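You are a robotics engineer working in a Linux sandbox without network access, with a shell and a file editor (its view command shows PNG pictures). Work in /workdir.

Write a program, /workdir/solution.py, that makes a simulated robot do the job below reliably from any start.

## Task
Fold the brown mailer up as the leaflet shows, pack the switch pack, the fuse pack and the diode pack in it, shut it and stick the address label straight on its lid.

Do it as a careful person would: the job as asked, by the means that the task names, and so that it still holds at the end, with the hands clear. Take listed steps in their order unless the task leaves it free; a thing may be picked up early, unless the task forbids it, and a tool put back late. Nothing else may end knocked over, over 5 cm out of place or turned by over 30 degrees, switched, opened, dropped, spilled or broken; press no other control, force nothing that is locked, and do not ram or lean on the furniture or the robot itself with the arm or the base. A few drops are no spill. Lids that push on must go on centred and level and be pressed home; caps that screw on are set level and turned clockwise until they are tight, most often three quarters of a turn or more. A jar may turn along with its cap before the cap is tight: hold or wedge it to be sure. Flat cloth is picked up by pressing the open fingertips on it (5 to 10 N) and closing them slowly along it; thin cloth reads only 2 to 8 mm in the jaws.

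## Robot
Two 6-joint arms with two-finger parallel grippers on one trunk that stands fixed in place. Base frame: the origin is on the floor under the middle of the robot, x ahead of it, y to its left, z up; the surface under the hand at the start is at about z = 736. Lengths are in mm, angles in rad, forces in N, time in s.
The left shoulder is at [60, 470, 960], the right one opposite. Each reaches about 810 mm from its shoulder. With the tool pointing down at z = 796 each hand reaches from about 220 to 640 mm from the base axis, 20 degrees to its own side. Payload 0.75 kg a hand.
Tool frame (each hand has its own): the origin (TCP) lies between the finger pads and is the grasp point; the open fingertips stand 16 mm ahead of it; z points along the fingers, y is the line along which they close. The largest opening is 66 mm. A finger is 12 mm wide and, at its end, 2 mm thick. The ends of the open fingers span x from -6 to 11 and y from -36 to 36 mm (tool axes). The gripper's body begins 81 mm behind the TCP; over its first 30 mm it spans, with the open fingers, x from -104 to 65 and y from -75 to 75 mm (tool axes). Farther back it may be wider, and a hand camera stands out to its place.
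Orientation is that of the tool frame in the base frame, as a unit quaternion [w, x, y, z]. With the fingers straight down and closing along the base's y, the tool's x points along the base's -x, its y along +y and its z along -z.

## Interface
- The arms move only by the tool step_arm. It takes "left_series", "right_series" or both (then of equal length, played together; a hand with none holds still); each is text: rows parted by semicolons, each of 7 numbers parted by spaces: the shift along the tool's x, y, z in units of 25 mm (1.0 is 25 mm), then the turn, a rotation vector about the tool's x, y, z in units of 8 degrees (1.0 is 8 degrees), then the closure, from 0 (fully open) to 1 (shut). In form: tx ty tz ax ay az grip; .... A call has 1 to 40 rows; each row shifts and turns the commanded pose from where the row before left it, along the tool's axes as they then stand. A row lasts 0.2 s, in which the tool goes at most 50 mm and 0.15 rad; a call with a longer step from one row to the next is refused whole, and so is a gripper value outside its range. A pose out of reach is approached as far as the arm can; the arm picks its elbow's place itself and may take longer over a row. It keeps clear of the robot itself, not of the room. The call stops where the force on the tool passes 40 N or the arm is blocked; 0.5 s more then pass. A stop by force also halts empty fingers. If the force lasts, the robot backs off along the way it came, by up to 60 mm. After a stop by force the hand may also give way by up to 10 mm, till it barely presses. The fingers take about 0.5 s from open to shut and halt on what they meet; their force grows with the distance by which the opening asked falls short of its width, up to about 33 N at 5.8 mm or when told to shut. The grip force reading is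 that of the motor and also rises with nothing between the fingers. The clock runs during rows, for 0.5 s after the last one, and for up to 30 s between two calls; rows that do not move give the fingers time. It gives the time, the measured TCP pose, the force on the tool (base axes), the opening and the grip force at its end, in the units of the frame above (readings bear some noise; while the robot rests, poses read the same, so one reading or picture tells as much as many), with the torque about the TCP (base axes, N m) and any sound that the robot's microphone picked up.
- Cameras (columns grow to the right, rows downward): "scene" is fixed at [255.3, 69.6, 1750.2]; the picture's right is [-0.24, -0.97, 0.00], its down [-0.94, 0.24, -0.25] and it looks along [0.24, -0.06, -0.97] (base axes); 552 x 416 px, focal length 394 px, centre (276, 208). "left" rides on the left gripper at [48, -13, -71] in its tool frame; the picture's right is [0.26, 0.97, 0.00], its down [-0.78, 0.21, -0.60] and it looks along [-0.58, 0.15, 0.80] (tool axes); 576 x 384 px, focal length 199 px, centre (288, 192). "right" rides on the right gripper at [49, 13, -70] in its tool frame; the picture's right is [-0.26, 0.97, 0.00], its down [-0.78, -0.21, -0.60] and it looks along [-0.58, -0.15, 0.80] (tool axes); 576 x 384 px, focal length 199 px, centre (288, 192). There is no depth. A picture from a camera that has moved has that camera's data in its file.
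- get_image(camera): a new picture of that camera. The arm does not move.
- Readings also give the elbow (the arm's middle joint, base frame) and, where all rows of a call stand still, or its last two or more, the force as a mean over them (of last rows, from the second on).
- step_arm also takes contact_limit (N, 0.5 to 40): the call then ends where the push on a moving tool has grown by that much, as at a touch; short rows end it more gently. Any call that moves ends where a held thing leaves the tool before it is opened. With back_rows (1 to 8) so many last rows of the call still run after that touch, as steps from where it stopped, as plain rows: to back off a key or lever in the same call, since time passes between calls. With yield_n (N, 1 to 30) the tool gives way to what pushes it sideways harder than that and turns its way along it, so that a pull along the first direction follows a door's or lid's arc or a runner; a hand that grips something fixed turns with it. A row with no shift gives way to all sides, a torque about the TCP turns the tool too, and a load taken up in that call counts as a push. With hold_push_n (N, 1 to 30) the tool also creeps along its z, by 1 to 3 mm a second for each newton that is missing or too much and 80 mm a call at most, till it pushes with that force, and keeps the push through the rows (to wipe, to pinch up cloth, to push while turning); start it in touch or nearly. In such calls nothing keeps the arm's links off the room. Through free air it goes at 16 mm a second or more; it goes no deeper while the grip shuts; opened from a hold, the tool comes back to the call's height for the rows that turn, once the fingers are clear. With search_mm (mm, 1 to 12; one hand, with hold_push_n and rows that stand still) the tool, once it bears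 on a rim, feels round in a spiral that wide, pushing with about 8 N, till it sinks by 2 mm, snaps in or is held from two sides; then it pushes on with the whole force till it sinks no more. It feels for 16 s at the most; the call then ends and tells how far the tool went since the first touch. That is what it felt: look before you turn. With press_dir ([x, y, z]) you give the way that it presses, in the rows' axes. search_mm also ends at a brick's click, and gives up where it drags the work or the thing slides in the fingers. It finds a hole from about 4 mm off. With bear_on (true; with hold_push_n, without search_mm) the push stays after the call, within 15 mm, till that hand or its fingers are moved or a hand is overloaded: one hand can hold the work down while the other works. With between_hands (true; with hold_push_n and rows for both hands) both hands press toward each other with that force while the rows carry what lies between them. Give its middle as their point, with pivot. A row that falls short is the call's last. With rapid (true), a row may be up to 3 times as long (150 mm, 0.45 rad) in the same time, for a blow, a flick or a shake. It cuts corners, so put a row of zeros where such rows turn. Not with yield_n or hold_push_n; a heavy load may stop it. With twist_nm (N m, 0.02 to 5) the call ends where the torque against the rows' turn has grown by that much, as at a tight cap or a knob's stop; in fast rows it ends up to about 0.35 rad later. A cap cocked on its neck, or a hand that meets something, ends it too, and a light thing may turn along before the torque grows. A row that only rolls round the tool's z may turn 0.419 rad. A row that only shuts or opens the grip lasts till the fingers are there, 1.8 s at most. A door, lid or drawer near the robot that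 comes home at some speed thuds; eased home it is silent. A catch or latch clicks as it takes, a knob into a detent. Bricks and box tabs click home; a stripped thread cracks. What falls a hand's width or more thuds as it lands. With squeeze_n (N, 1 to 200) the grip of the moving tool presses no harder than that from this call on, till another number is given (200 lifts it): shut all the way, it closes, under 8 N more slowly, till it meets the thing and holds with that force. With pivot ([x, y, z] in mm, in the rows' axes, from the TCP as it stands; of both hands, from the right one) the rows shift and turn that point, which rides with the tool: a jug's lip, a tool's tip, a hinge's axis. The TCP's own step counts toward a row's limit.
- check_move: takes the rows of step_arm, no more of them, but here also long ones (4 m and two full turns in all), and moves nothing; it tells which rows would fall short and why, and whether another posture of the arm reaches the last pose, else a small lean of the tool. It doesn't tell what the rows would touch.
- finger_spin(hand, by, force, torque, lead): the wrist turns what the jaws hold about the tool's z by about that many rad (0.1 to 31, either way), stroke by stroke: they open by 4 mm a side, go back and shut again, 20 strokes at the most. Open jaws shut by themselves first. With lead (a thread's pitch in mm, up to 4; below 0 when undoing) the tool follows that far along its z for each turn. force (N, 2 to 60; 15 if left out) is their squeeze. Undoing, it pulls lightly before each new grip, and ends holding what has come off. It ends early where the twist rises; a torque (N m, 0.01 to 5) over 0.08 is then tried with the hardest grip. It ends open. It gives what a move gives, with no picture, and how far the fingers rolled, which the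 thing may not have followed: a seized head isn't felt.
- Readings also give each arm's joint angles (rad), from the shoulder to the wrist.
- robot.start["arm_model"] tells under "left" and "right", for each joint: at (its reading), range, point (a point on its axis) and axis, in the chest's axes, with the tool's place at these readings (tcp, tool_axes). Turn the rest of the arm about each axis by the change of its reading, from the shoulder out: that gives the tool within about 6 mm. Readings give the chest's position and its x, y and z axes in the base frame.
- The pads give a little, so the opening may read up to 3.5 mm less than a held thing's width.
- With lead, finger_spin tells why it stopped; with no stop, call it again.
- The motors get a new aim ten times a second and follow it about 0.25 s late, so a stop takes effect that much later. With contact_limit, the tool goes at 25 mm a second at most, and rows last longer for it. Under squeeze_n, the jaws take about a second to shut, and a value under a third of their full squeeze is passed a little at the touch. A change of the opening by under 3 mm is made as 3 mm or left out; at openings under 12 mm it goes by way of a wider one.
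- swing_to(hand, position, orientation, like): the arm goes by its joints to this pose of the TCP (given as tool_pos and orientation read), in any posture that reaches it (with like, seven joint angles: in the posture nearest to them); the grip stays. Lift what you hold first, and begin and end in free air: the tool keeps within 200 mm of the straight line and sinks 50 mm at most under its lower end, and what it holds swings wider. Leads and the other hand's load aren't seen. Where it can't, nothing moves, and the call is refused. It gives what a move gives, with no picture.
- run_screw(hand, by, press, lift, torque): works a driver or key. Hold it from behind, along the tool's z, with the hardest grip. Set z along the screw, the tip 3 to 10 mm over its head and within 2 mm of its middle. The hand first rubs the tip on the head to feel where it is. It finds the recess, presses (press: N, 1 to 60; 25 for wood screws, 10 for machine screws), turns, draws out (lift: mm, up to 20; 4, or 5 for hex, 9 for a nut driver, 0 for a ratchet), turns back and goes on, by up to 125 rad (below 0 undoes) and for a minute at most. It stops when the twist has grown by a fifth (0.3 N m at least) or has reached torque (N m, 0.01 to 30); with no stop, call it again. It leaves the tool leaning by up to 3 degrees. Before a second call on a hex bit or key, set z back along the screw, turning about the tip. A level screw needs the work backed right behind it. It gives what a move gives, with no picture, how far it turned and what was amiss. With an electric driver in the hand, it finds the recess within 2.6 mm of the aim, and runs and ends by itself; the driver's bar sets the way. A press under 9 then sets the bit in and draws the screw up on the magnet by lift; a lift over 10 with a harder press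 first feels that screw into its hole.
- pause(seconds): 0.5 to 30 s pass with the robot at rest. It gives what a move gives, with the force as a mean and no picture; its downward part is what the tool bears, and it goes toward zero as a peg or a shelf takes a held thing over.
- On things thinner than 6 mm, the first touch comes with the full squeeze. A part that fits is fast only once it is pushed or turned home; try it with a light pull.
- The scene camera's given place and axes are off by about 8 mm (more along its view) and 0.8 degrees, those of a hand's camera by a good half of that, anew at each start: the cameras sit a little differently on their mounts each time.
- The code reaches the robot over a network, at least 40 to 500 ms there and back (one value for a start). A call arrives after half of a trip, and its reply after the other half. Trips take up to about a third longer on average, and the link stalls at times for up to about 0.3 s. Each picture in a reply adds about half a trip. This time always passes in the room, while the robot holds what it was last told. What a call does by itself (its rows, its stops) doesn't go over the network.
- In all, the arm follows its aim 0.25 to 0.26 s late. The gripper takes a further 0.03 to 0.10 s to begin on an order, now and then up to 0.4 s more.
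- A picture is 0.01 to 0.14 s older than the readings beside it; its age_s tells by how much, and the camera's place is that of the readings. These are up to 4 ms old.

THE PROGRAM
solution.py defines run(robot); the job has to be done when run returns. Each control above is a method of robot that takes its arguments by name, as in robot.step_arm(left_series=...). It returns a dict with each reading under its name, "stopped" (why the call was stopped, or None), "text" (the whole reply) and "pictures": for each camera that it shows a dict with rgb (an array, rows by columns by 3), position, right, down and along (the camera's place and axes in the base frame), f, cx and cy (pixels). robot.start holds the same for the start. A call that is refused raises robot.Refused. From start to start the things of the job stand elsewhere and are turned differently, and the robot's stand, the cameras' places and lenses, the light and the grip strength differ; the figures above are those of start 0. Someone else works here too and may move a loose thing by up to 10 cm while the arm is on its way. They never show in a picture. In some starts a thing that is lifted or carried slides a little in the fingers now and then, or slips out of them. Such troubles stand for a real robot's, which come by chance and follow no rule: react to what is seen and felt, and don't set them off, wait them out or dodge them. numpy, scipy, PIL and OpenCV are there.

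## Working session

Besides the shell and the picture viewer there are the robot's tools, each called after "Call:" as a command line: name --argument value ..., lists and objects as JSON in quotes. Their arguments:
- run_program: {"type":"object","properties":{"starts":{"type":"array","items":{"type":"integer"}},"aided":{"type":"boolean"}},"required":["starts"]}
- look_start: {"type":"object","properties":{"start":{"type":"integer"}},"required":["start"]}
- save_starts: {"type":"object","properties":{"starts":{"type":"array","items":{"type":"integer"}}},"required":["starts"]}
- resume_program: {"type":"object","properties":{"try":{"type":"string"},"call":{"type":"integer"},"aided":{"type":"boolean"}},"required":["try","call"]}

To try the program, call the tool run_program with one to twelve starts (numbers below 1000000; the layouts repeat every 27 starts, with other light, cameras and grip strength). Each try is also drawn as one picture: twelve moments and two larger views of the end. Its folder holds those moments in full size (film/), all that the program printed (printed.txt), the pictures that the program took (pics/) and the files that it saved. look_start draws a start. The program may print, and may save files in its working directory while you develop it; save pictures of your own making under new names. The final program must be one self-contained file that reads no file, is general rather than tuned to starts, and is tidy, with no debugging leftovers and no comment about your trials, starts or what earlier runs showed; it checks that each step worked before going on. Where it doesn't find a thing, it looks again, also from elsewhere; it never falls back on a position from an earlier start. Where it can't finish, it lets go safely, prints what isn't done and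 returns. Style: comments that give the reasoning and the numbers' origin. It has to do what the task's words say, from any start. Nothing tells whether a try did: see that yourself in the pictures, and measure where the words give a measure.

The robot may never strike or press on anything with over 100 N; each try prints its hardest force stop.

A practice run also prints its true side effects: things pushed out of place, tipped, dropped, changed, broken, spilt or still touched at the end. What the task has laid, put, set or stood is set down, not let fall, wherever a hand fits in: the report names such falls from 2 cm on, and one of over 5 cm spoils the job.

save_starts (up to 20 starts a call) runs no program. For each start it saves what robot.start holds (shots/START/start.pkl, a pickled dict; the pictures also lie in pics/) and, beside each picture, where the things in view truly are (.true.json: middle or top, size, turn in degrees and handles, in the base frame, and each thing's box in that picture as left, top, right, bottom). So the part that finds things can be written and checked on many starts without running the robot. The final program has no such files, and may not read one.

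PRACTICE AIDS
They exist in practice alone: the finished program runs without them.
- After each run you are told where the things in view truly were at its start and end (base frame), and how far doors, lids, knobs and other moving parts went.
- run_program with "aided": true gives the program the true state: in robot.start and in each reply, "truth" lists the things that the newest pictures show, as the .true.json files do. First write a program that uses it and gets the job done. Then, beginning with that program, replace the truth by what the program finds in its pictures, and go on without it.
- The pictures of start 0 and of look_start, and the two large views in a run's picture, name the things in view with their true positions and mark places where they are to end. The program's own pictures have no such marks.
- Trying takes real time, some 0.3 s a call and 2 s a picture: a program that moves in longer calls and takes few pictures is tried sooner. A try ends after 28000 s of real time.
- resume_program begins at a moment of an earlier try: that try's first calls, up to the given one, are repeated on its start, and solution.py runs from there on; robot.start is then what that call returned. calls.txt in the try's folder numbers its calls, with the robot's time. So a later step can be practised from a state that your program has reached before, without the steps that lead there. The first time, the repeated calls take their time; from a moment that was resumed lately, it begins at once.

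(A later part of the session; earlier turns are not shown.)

Call:
run_program --starts '[0,2,3]' --aided true

```text
start 0: the program crashed; ended at 377 s after 228 calls; force stops 0; side effects: none; picture: runs/062_start0/film.png
truly, at the start (base frame, mm): brown mailer middle [406.0, -111.0, 738.0], turned -129.0 degrees; switch pack middle [404.0, 105.0, 744.0], turned 122.0 degrees; brown mailer inside top [410.0, -113.0, 739.0], turned -129.0 degrees; fuse pack middle [424.0, 185.0, 744.0], turned -158.0 degrees; diode pack middle [598.0, 109.0, 744.0], turned -28.0 degrees; address label middle [674.0, 129.0, 812.0], turned -113.0 degrees; brown mailer right front ear middle [279.0, -139.0, 738.0], turned to -0.0 degrees (shut 90.0, open 0.0); brown mailer front wall middle [342.0, -59.0, 738.0], turned to 0.0 degrees (shut 90.0, open 0.0); brown mailer right outer wall middle [334.0, -200.0, 738.0], turned to -0.0 degrees (shut 90.0, open 0.0); brown mailer right wall top middle [312.0, -228.0, 738.0], turned to -0.0 degrees (shut 90.0, open 0.0); brown mailer left front ear middle [407.0, 20.0, 738.0], turned to -0.0 degrees (shut 90.0, open 0.0); brown mailer right inner wall middle [291.0, -254.0, 738.0], turned to -0.0 degrees (shut 90.0, open 0.0); brown mailer right back ear middle [405.0, -242.0, 738.0], turned to 0.0 degrees (shut 90.0, open 0.0); brown mailer back wall middle [471.0, -163.0, 738.0], turned to -0.0 degrees (shut 90.0, open 0.0); brown mailer left outer wall middle [479.0, -21.0, 738.0], turned to -0.0 degrees (shut 90.0, open 0.0); brown mailer left wall top middle [501.0, 6.0, 738.0], turned to -0.0 degrees (shut 90.0, open 0.0)
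truly, at the end (base frame, mm): brown mailer middle [401.0, -217.0, 738.0], turned -22.0 degrees; switch pack middle [404.0, 105.0, 744.0], turned 122.0 degrees; brown mailer inside top [402.0, -214.0, 739.0], turned -22.0 degrees; fuse pack middle [424.0, 185.0, 744.0], turned -158.0 degrees; diode pack middle [598.0, 109.0, 744.0], turned -28.0 degrees; address label middle [674.0, 129.0, 812.0], turned -113.0 degrees; brown mailer left back ear middle [335.0, -104.0, 738.0], turned to 0.1 degrees (shut 90.0, open 0.0); brown mailer back wall middle [431.0, -140.0, 738.0], turned to 0.4 degrees (shut 90.0, open 0.0); brown mailer left lid wing middle [373.0, -30.0, 738.0], turned to 0.1 degrees (shut 90.0, open 0.0); brown mailer lid middle [461.0, -64.0, 738.0], turned to 0.1 degrees (shut 90.0, open 0.0); brown mailer left outer wall middle [294.0, -175.0, 738.0], turned to 0.0 degrees (shut 90.0, open 0.0); brown mailer left wall top middle [261.0, -162.0, 738.0], turned to 0.1 degrees (shut 90.0, open 0.0); brown mailer tuck flap middle [490.0, 8.0, 739.0], turned to 0.0 degrees (shut 90.0, open 0.0); brown mailer right back ear middle [526.0, -179.0, 738.0], turned to 0.0 degrees (shut 90.0, open 0.0); brown mailer right lid wing middle [550.0, -99.0, 738.0], turned to 0.0 degrees (shut 90.0, open 0.0); brown mailer left inner wall middle [230.0, -150.0, 738.0], turned to 0.0 degrees (shut 90.0, open 0.0)
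truly, parts that move: brown mailer right front ear turns from 90 (shut) to 0 (open) degrees: -0 at the start, -0 to -0 on the way, -0 at the end; brown mailer front wall turns from 90 (shut) to 0 (open) degrees: 0 at the start, 0 to 4.5 on the way, 0.2 at the end; brown mailer right outer wall turns from 90 (shut) to 0 (open) degrees: -0 at the start, -0 to -0 on the way, 0 at the end; brown mailer right wall top turns from 90 (shut) to 0 (open) degrees: -0 at the start, -0 to 0.1 on the way, -0 at the end; brown mailer left front ear turns from 90 (shut) to 0 (open) degrees: -0 at the start, -0 to -0 on the way, -0 at the end; brown mailer right inner wall turns from 90 (shut) to 0 (open) degrees: -0 at the start, -0 to -0 on the way, 0 at the end; brown mailer right back ear turns from 90 (shut) to 0 (open) degrees: 0 at the start, 0 to 0 on the way, 0 at the end; brown mailer back wall turns from 90 (shut) to 0 (open) degrees: -0 at the start, -0 to 8.2 on the way, 0.4 at the end
test

start 2: the program crashed; ended at 214 s after 130 calls; force stops 0; side effects: none; picture: runs/062_start2/film.png
truly, at the start (base frame, mm): brown mailer middle [334.0, -116.0, 747.0], turned -86.0 degrees; switch pack middle [418.0, 158.0, 754.0], turned 167.0 degrees; brown mailer inside top [338.0, -116.0, 749.0], turned -86.0 degrees; fuse pack middle [510.0, 154.0, 754.0], turned 154.0 degrees; diode pack middle [340.0, 193.0, 754.0], turned -176.0 degrees; address label middle [586.0, 145.0, 821.0], turned -88.0 degrees; brown mailer back wall middle [417.0, -110.0, 747.0], turned to -0.0 degrees (shut 90.0, open 0.0); brown mailer front wall middle [251.0, -123.0, 747.0], turned to 0.0 degrees (shut 90.0, open 0.0); brown mailer left outer wall middle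 [325.0, -2.0, 747.0], turned to -0.0 degrees (shut 90.0, open 0.0); brown mailer left back ear middle [407.0, -8.0, 747.0], turned to 0.0 degrees (shut 90.0, open 0.0); brown mailer left front ear middle [244.0, -21.0, 747.0], turned to -0.0 degrees (shut 90.0, open 0.0); brown mailer left wall top middle [322.0, 33.0, 747.0], turned to -0.0 degrees (shut 90.0, open 0.0); brown mailer right outer wall middle [343.0, -231.0, 747.0], turned to -0.0 degrees (shut 90.0, open 0.0); brown mailer right back ear middle [423.0, -212.0, 747.0], turned to 0.0 degrees (shut 90.0, open 0.0); brown mailer right front ear middle [260.0, -225.0, 747.0], turned to -0.0 degrees (shut 90.0, open 0.0); brown mailer lid middle [498.0, -104.0, 747.0], turned to -0.0 degrees (shut 90.0, open 0.0)
truly, at the end (base frame, mm): brown mailer middle [327.0, -147.0, 747.0], turned -2.0 degrees; switch pack middle [418.0, 158.0, 754.0], turned 167.0 degrees; brown mailer inside top [327.0, -143.0, 749.0], turned -2.0 degrees; fuse pack middle [510.0, 154.0, 754.0], turned 154.0 degrees; diode pack middle [340.0, 193.0, 754.0], turned -176.0 degrees; address label middle [586.0, 145.0, 821.0], turned -88.0 degrees; brown mailer back wall middle [330.0, -64.0, 747.0], turned to 0.0 degrees (shut 90.0, open 0.0); brown mailer lid middle [333.0, 18.0, 748.0], turned to 0.1 degrees (shut 90.0, open 0.0); brown mailer right back ear middle [432.0, -69.0, 747.0], turned to 0.1 degrees (shut 90.0, open 0.0); brown mailer right lid wing middle [428.0, 14.0, 748.0], turned to 0.1 degrees (shut 90.0, open 0.0); brown mailer left back ear middle [227.0, -61.0, 747.0], turned to 0.0 degrees (shut 90.0, open 0.0); brown mailer right outer wall middle [441.0, -151.0, 747.0], turned to 0.1 degrees (shut 90.0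, open 0.0); brown mailer left lid wing middle [238.0, 21.0, 748.0], turned to 0.0 degrees (shut 90.0, open 0.0); brown mailer tuck flap middle [336.0, 95.0, 748.0], turned to 0.0 degrees (shut 90.0, open 0.0); brown mailer right wall top middle [476.0, -152.0, 748.0], turned to 0.1 degrees (shut 90.0, open 0.0); brown mailer left outer wall middle [212.0, -142.0, 747.0], turned to 0.1 degrees (shut 90.0, open 0.0)
truly, parts that move: brown mailer back wall turns from 90 (shut) to 0 (open) degrees: -0 at the start, -0 to 9.4 on the way, 0 at the end; brown mailer front wall turns from 90 (shut) to 0 (open) degrees: 0 at the start, 0 to 5.8 on the way, 2.9 at the end; brown mailer left outer wall turns from 90 (shut) to 0 (open) degrees: -0 at the start, -0 to 1.4 on the way, 0.1 at the end; brown mailer left back ear turns from 90 (shut) to 0 (open) degrees: 0 at the start, 0 to 0 on the way, 0 at the end; brown mailer left front ear turns from 90 (shut) to 0 (open) degrees: -0 at the start, -0 to -0 on the way, -0 at the end; brown mailer left wall top turns from 90 (shut) to 0 (open) degrees: -0 at the start, -0 to -0 on the way, -0 at the end; brown mailer right outer wall turns from 90 (shut) to 0 (open) degrees: -0 at the start, -0 to 1.4 on the way, 0.1 at the end; brown mailer right back ear turns from 90 (shut) to 0 (open) degrees: 0 at the start, 0 to 0.1 on the way, 0.1 at the end
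test

start 3: the program crashed; ended at 180 s after 82 calls; force stops 0; side effects: none; picture: runs/062_start3/film.png
truly, at the start (base frame, mm): brown mailer middle [373.0, -90.0, 737.0], turned 127.0 degrees; switch pack middle [294.0, 248.0, 743.0], turned -71.0 degrees; brown mailer inside top [370.0, -92.0, 738.0], turned 127.0 degrees; fuse pack middle [308.0, 144.0, 743.0], turned -93.0 degrees; diode pack middle [429.0, 169.0, 743.0], turned 143.0 degrees; address label middle [493.0, 155.0, 811.0], turned -92.0 degrees; label feeder middle [553.0, 153.0, 773.0], turned -92.0 degrees; brown mailer right outer wall middle [304.0, 2.0, 737.0], turned to -0.0 degrees (shut 90.0, open 0.0); brown mailer right back ear middle [246.0, -57.0, 737.0], turned to 0.0 degrees (shut 90.0, open 0.0); brown mailer right wall top middle [283.0, 30.0, 737.0], turned to -0.0 degrees (shut 90.0, open 0.0); brown mailer right inner wall middle [262.0, 57.0, 737.0], turned to -0.0 degrees (shut 90.0, open 0.0); brown mailer back wall middle [307.0, -140.0, 737.0], turned to -0.0 degrees (shut 90.0, open 0.0); brown mailer right front ear middle [376.0, 41.0, 737.0], turned to -0.0 degrees (shut 90.0, open 0.0); brown mailer right lid wing middle [185.0, -113.0, 737.0], turned to 0.0 degrees (shut 90.0, open 0.0); brown mailer front wall middle [439.0, -40.0, 737.0], turned to 0.0 degrees (shut 90.0, open 0.0); brown mailer lid middle [242.0, -189.0, 737.0], turned to -0.0 degrees (shut 90.0, open 0.0)
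truly, at the end (base frame, mm): brown mailer middle [378.0, -175.0, 738.0], turned -175.0 degrees; switch pack middle [294.0, 248.0, 743.0], turned -71.0 degrees; brown mailer inside top [379.0, -179.0, 740.0], turned -175.0 degrees; fuse pack middle [308.0, 144.0, 743.0], turned -93.0 degrees; diode pack middle [429.0, 169.0, 743.0], turned 143.0 degrees; address label middle [493.0, 155.0, 811.0], turned -92.0 degrees; thumb screw middle [301.0, -537.0, 794.0], turned -99.0 degrees; brown mailer tuck flap middle [400.0, -413.0, 768.0], turned to 0.7 degrees (shut 90.0, open 0.0); grip clip middle [351.0, -612.0, 779.0], turned -99.0 degrees; case cover middle [299.0, -640.0, 795.0], turned -99.0 degrees; brown mailer right lid wing middle [299.0, -346.0, 755.0], turned to 0.3 degrees (shut 90.0, open 0.0); thumb screw middle [278.0, -677.0, 794.0], turned -99.0 degrees; brown mailer lid middle [393.0, -337.0, 755.0], turned to 1.9 degrees (shut 90.0, open 0.0); torch body middle [299.0, -640.0, 772.0], turned -99.0 degrees; brown mailer left lid wing middle [488.0, -328.0, 755.0], turned to -1.3 degrees (shut 90.0, open 0.0); brown mailer right back ear middle [284.0, -265.0, 743.0], turned to 1.1 degrees (shut 90.0, open 0.0)
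truly, parts that move: brown mailer right outer wall turns from 90 (shut) to 0 (open) degrees: -0 at the start, -0 to 2.7 on the way, 0.8 at the end; brown mailer right back ear turns from 90 (shut) to 0 (open) degrees: 0 at the start, 0 to 1.4 on the way, 1.1 at the end; brown mailer right wall top turns from 90 (shut) to 0 (open) degrees: -0 at the start, -0 to -0 on the way, -0 at the end; brown mailer right inner wall turns from 90 (shut) to 0 (open) degrees: -0 at the start, -0 to -0 on the way, -0 at the end; brown mailer back wall turns from 90 (shut) to 0 (open) degrees: -0 at the start, -0 to 64.3 on the way, 6.3 at the end; brown mailer right front ear turns from 90 (shut) to 0 (open) degrees: -0 at the start, -0 to 0.8 on the way, 0.8 at the end; brown mailer right lid wing turns from 90 (shut) to 0 (open) degrees: 0 at the start, 0 to 0.6 on the way, 0.3 at the end; brown mailer front wall turns from 90 (shut) to 0 (open) degrees: 0 at the start, -0.5 to 13.7 on the way, 1.3 at the end
test
```

```bash
cd /workdir && N=200 W=230 ./lg.sh | grep -v -e ' step ' -e ' drag ' | sed 's/look ([^ ]* /look /' | grep -v '/0 $'
```

```text
== 062_start0
184 304s engage R@[-50,-114,1] az-75 el0 r90 f74 L@[-35,84,3] az120 el43 r135 f0
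207 341s engage R@[-50,-114,1] az-75 el0 r90 f74 L@[-35,84,3] az120 el43 r135 f0
225 375s perform F4 B8 T8|F0 B0
states 52 184 203 207 228
== 062_start2
102 171s   >> left hand out of reach, approached as far as the arm can: row 3 (row 3: the arm would meet the robot's body; short by 8.0 mm and 0.0 rad)
104 173s SETBACK 0 a move was cut short (out of reach)
111 186s engage R@[-25,-114,1] az-90 el0 r90 f82 L@[10,84,3] az60 el43 r225 f0
127 213s perform F6 B9 T9|F3 B0
130 213s look M[327,-147,747]/-2/0 F3
states 52 111 130
== 062_start3
56 127s engage L@[25,-114,1] az-60 el0 r270 f82 R@[-10,84,3] az150 el43 r270 f0
72 158s perform F6 B10 T10|F11 B26 Lo3 tip27 T27|B46 tip46 T46|F14 B64 tip65 T65|B26 Ro3 tip26 T26|lid-4 T25
75 158s look M[369,-103,795]/128/25 B26 lid-4 tip25
78 169s look M[378,-175,738]/-175/1 B26 lid-4
78 169s SETBACK 1 there is no place on the table where the arms can do this
80 177s look M[378,-175,738]/-175/1 B6 lid2
80 177s SETBACK 1 there is no place on the table where the arms can do this
states 52 56 75
```

```bash
cd /workdir && cat > dev/tr2.py <<'EOF'
"""tr2.py run first last l|r [panel]: both fingertips in the (true-angle) panel's flat frame"""
import sys,pickle; sys.path.insert(0,'/workdir'); from lib import *
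f=open(f'/workdir/runs/{sys.argv[1]}/log.pkl','rb'); a,b=map(int,sys.argv[2:4]); arm={'l':'left','r':'right'}[sys.argv[4]]; name=(sys.argv[5:]+[None])[0]
np.set_printoptions(suppress=True,precision=1,linewidth=200)
while True:
    try: e=pickle.load(f)
    except EOFError: break
    if a<=e['n']<=b and 'time' in e and arm+'_tool_pos' in e:
        sent,q,sense,push,zero,trim,foot,mount=e['cmd'][arm]; S=SHOULDER[arm]
        rep=pose_of(Rotation.from_quat(np.roll(e[arm+'_orientation'],-1)).as_matrix(),e[arm+'_tool_pos']); qm=backward(S,rep)+zero
        t,A=e['true']; A=dict(A,bottom=t['tilt'] if A['back wall']<70 else 0); m=Mailer(e['mailer'][0],{**e['mailer'][1],**A})
        M=inverse(m.frame[name]); T=M@foot@forward(S,qm); g=e[arm+'_gripper_width']
        print(e['n'],apply(T,fingertip(1,g)),apply(T,fingertip(-1,g)) if g>1 else '','s%.0f'%e[arm+'_grip_force'],rotate(M,e[arm+'_wrist_force']).round().astype(int),[int(v) for v in t['centre']],t['yaw'],t['tilt'],name and '%.1f'%A.get(name,-9))
EOF
python3 dev/tr2.py 062_start0 189 196 r 'front wall'; python3 dev/tr2.py 062_start0 213 220 r 'front wall';python3 dev/tr2.py 062_start2 117 123 r 'front wall'; python3 dev/tr2.py 062_start3 62 70 l 'front wall'
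```

```text
189 [-49.1 -64.1  60. ] [ -49.4 -125.4   42.6] s0 [-1 -2  2] [397, -221, 738] -22.0 0 0.0
190 [-54.2 -57.   26.8] [ -54.3 -118.3    9.2] s0 [2 0 5] [397, -221, 738] -22.0 0 0.0
191 [-55.  -57.1  20.4] [ -55.3 -118.8    2.8] s0 [-3 -7  9] [397, -221, 738] -22.0 0 0.0
192 [-54.8 -57.4  20.3] [ -54.6 -118.8    2.9] s0 [-2 -1 -5] [397, -221, 738] -22.0 0 0.0
193 [-53.9 -50.4  20.9] [ -54.  -113.4    3.6] s4 [ -8 -18   4] [398, -220, 738] -22.0 0 -0.0
194 [-51.6 -39.8  58.9] [ -51.4 -100.7   40. ] s0 [-2 -3 -8] [399, -219, 738] -22.0 0 0.4
195 [-54.  -21.2 105.8] [-54.  -82.2  87.3] s0 [-2 -2 -8] [399, -219, 738] -22.0 0 0.4
196 [-54.8  11.7 146.2] [-54.5 -49.6 128.4] s0 [ -6 -10  -1] [399, -219, 738] -22.0 0 0.4
213 [-47.3 -64.8  58.6] [ -47.4 -126.1   40.8] s0 [ 9  9 -5] [399, -219, 738] -22.0 0 0.4
214 [-51.3 -57.5  26.6] [ -51.5 -118.7    8.5] s0 [3 1 5] [399, -219, 738] -22.0 0 0.4
215 [-53. -57.  26.] [ -53.2 -118.2    7.9] s0 [5 4 4] [399, -219, 738] -22.0 0 0.4
216 [-55.6 -57.8  20. ] [ -56.  -119.5    2.3] s0 [-6 -7 11] [399, -219, 738] -22.0 0 0.4
217 [-55.2 -58.1  19.9] [ -55.6 -119.4    2.4] s0 [-4 -5 -2] [399, -219, 738] -22.0 0 0.4
218 [-53.4 -51.   20.7] [ -53.7 -113.8    2.7] s5 [ -5 -18   9] [399, -219, 738] -22.0 0 0.4
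219 [-51.8 -55.2  34.4] [ -52.2 -112.7    3.3] s5 [ -2 -11 -11] [401, -217, 745] -22.0 8 4.5
220 [-54.7 -25.1 101.5] [-54.8 -86.1  83. ] s0 [-2 -2 -7] [401, -217, 738] -22.0 0 0.2
117 [-24.7 -53.2  16.6] [ -24.7 -118.5    7.2] s0 [3 2 5] [327, -147, 747] -2.0 0 0.0
118 [-26.6 -54.7  10. ] [ -26.8 -120.1    1.3] s0 [-7 -8 11] [327, -147, 747] -2.0 0 0.0
119 [-26.4 -54.6  10. ] [ -26.8 -120.     1.3] s0 [-3 -4  2] [327, -147, 747] -2.0 0 0.0
120 [-25.6 -48.   10.1] [ -25.5 -113.4    1.3] s0 [ -5 -17  11] [327, -147, 747] -2.0 0 -0.0
121 [-26.  -52.3  28. ] [ -25.9 -113.3    2.9] s0 [ -4 -11 -12] [327, -146, 756] -2.0 9 5.8
122 [-27.4 -21.3  99.4] [-26.9 -86.   86.1] s0 [ 0 -2 -8] [327, -147, 747] -2.0 0 2.9
123 [-28.5   9.7 139.8] [-28.2 -55.1 127.2] s0 [-6 -9 -1] [327, -147, 747] -2.0 0 2.9
62 [  20.  -119.7    9.2] [ 20.1 -54.4  18.2] s0 [3 0 4] [373, -90, 737] 127.0 0 -0.0
63 [  20.4 -118.1    4.3] [ 20.6 -52.9  13.6] s0 [ 3 -1  5] [373, -90, 737] 127.0 0 -0.0
64 [  20.8 -118.     4.4] [ 21.  -52.7  13.1] s0 [ 1  0 -3] [373, -90, 737] 127.0 0 -0.0
65 [  21.5 -113.5    4.5] [ 21.8 -48.2  12.8] s0 [-11 -13  -4] [373, -90, 737] 127.0 0 -0.0
66 [  22.3 -114.1    3. ] [ 22.5 -53.6  29.3] s0 [ -7 -11  -9] [372, -90, 745] 127.0 10 5.9
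67 [  22.2 -115.6    3.5] [ 22.6 -69.   50.1] s0 [ 4 -7 -9] [368, -93, 760] 128.0 27 10.6
68 [  22.4 -116.7    3.8] [ 22.7 -87.8  63. ] s0 [ 8 -6 -7] [359, -99, 774] 128.0 46 10.6
69 [  23.  -117.6    2.1] [  23.6 -106.3   67. ] s0 [16 -7 -7] [348, -107, 784] 128.0 65 13.7
70 [ 32.4 -63.1 154.5] [ 32.9  -2.7 180.9] s0 [ 5  2 -7] [369, -92, 760] 127.0 26 13.7
```

```bash
cd /workdir
python3 - <<'EOF'
import pickle,glob,numpy as np
for d in sorted(glob.glob('runs/05[23]_*')+glob.glob('runs/04[89]_*')):
    f=open(d+'/log.pkl','rb'); R={}
    while True:
        try: e=pickle.load(f)
        except Exception: break
        if e.get('camera')=='scene':
            for t in e.get('truth') or []:
                if 'now' in t and 0.25<t['now']<3.5: R.setdefault(t['name'][13:],[]).append(t['now'])
    print(d[5:],'; '.join(k+' '+' '.join(str(x) for i,x in enumerate(v) if i==0 or abs(x-v[i-1])>.15) for k,v in R.items())[:420])
EOF
```

```text
048_start0 right inner wall 0.3; left wall top 0.9
048_start2 
048_start3 
048_start6 right back ear 0.3
049_start0 tuck flap 1.4
049_start3 left front ear 0.3 0.6; front wall 0.6; right front ear 0.3 0.5 1.4; tuck flap 1.0 0.3 1.0
049_start6 front wall 0.3
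049_start8 front wall 1.0 0.8; right front ear 0.4; left front ear 0.3; tuck flap 1.1 0.6 0.8 1.2 0.4 1.3 1.0 1.2 0.6 1.1
052_start0 right lid wing 0.3; right inner wall 0.3
053_start0 front wall 1.2 1.0 0.8 1.2 0.8 1.2 0.8 1.3 0.4; left outer wall 0.7 0.4 0.6 0.7 0.5 0.7 0.5 0.8; right outer wall 0.3 0.6 0.4; left back ear 0.3 1.2 1.4 1.0; left wall top 0.3; right wall top 0.3 0.8 0.6 1.1 0.7 0.9 1.1 0.7; left front ear 1.2 1.4 0.9; right inner wall 0.9 0.7 0.9 1.2 0.8 1.0 1.2 0.8; left lid wing 1.3 1.0; lid 0.3; tuck flap 0.4
```

```bash
cd /workdir
python3 - <<'EOF'
import sys; sys.path.insert(0,'dev'); from ed import sub
s=open('src/55_strokes.py').read()
a=s.index('def raising'); b=s.index('def under_edge')
s=s[:a]+'''def raising(shape, name, along, goal, lift, then=()):
    """Raise a flap that lies flat to the goal, at one of these places along its cut edge, which takes the force lift.
    If further goals are given, the finger lets go, slips under the flap and carries it on to them.

    No finger gets under card on a table.  But a steep finger that stands on the table and presses its pad
    against the cut edge carries it up by friction.  The blank yields to that push, and the arm falls back
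    by some mm now and then; so the finger goes on shoving the blank toward the other hand while it rises."""
    outward, axis = PANELS[name].outward, hinge_axis(name)

    def keys_for(shape, ways):
        def key(bent, out, up=0.0, pitch=ways.follow, overlap=0.0, push=NO_PUSH, **more):
            frame = np.eye(4) if bent is shape else bent.frame[name]
            point = apply(frame, ways.spot - overlap * outward) + out * outward + up * Z
            return Key(touching(turn(axis, pitch) @ ways.axes, ways.finger, OPEN, point, -Z), OPEN, bent, (name,),
                       push=rotate(frame, push), **more)

        press, shapes = -9 * outward, on_the_way(shape, [goal], 13)[1:]
        near = key(shape, 5, 6)
        keys = [backed_off(near, 20, 15), near, key(shape, 3.5, push=-4 * Z, speed=12, wait=0.2),
                key(shape, 0, push=press / 4 - 3 * Z, speed=8), key(shape, -2, push=press - 2 * Z, speed=4, wait=0.4)]
        keys += [key(bent, -2 - 8 * k / len(shapes), push=press + lift * Z, speed=25) for k, bent in enumerate(shapes, 1)]
        keys.append(key(shapes[-1], 10, 5))
        if then:
            keys += [key(shape, 10, 12, 48), key(shape, -6, 6, 48, 14)]
            keys += [key(bent, -6, 0, 48, 16, speed=100) for bent in on_the_way(shape, then, 36)[1:]]
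            keys += [keys[-3], keys[-5]]
        return keys + [backed_off(keys[-1], 25, 10)]

    ways = astride(name, spots_on(name, flap_length(name), along, 0.6), (-24, -12, 0, 12, 24), (66, 74, 82))
    return Stroke(shape, ways._replace(cost=6 * ways.cost + (ways.follow < 70)), keys_for)


'''+s[b:]
s=s.replace("def pressing(shape, spots, also_clear_of=(), force=20.0):","def pressing(shape, spots, also_clear_of=(), push=-18 * Z):").replace("push=-force * Z, wait=0.2)","push=push, wait=0.2)")
open('src/55_strokes.py','w').write(s)
s=open('src/65_handling.py').read().replace("force=DRAGGING_FORCE","push=-DRAGGING_FORCE * Z")
s=s.replace("pressing(shape, [(0, 25, CARD)]","pressing(shape, [(0, 80 if shape.angles['bottom'] > 5 else 25, CARD)]")
open('src/65_handling.py','w').write(s)
sub('70','''    goal = {'bottom': 85, 'back wall': 85, 'front wall': 6}
    return Task([raising(shape, 'front wall', (-50, -25, 25, 50), goal, 1.8),
                 pressing(shape, on_card((10, 35, 60), (72, 84)), [shape.bent(goal)])], out_of_line(X, 45))''',
'''    first, last = ({'bottom': angle, 'back wall': angle, 'front wall': 8} for angle in (32, 92))
    return Task([raising(shape, 'front wall', (-50, -25, 25, 50), first, 1.8, [last]),
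                 pressing(shape, on_card((10, 35, 60), (70, 78)), [shape.bent(last)], -18 * Z - 4 * Y)], out_of_line(X, 45))''')
sub('70','''side_angles(side, 0, 15, 58), 2.9),
                 holding_front(shape, side)], lambda a, b: ((a[..., 1] + 51) / 50) ** 2)''','''side_angles(side, 0, 13, 42), 2.9),
                 pressing(shape, spots, push=-18 * Z + 4 * SIDES[side] * X)], out_of_line(Y, 35))''')
sub('70',"def raise_side(shape, side):\n","def raise_side(shape, side):\n    spots = [spot for spot in on_card((20, 60, 105), (-25, 0, 25)) if shape.distance(np.array(spot)) < 2]\n")
EOF
./go.sh x_back >/dev/null; grep -v engage /tmp/mock/048_start0_state_52/log.txt | cut -c1-100 | head -12; tail -1 /tmp/mock/048_start0_state_52/log.txt
```

```text
52 117s step 0 [120, 204]
62 139s drag (460.0,-80.0)/180.0
74 164s drag (460.0,-160.0)/90.0
82 183s drag (460.0,-160.0)/60.0
93 221s step 1 [48]
103 266s step 2 [154, 254]
114 313s step 3 [26, 35]
119 336s tow R@[-28,-94,2] az-128 el0 r90 f0(440.0,20.0)/90.0
130 369s step 4 [19, 35]
141 396s step 5 [128, 249]
152 423s step 6 [35, 36]
163 450s step 7 [13, 32]
229 618s DONE
```

```bash
cd /workdir && ls && wc -l src/*.py dev/*.py | tail -60
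```

```text
all.sh
build.py
dev
go.sh
lg.sh
lib.py
mock
pics
runs
shots
solution.py
src
src_ctx6
start0
tru.py
v
    22 src/00_head.py
    99 src/10_geometry.py
   155 src/20_mailer.py
    85 src/30_kinematics.py
   217 src/35_arms.py
   192 src/40_vision.py
   147 src/50_room.py
   258 src/55_strokes.py
   173 src/58_planning.py
   177 src/60_bench.py
   144 src/65_handling.py
    74 src/70_folding.py
    56 dev/aid.py
    80 dev/base.py
    21 dev/cal1.py
    27 dev/cal2.py
    17 dev/cal3.py
    34 dev/cal4.py
    18 dev/cal5.py
    20 dev/col.py
     4 dev/ed.py
    60 dev/hooks.py
    10 dev/lg.py
    31 dev/mkrooms.py
    29 dev/mock.py
   125 dev/mot.py
    53 dev/rect0.py
    49 dev/rect1.py
    12 dev/sheet.py
     9 dev/st.py
    22 dev/st2.py
     4 dev/st3.py
    13 dev/st4.py
     4 dev/st5.py
    21 dev/t1.py
     5 dev/t10.py
    28 dev/t11.py
     9 dev/t12.py
    26 dev/t2.py
    32 dev/t3.py
    13 dev/t4.py
    13 dev/t5.py
    19 dev/t6.py
    12 dev/t7.py
    20 dev/t8.py
    12 dev/t9.py
    20 dev/tr.py
    13 dev/tr2.py
    13 dev/util.py
    14 dev/why.py
    12 dev/x_back.py
     7 dev/x_cal.py
    29 dev/x_creep.py
    30 dev/x_lag.py
     9 dev/x_park.py
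    32 dev/x_pry.py
    44 dev/x_scoop.py
    56 dev/x_slow.py
  2930 total
```

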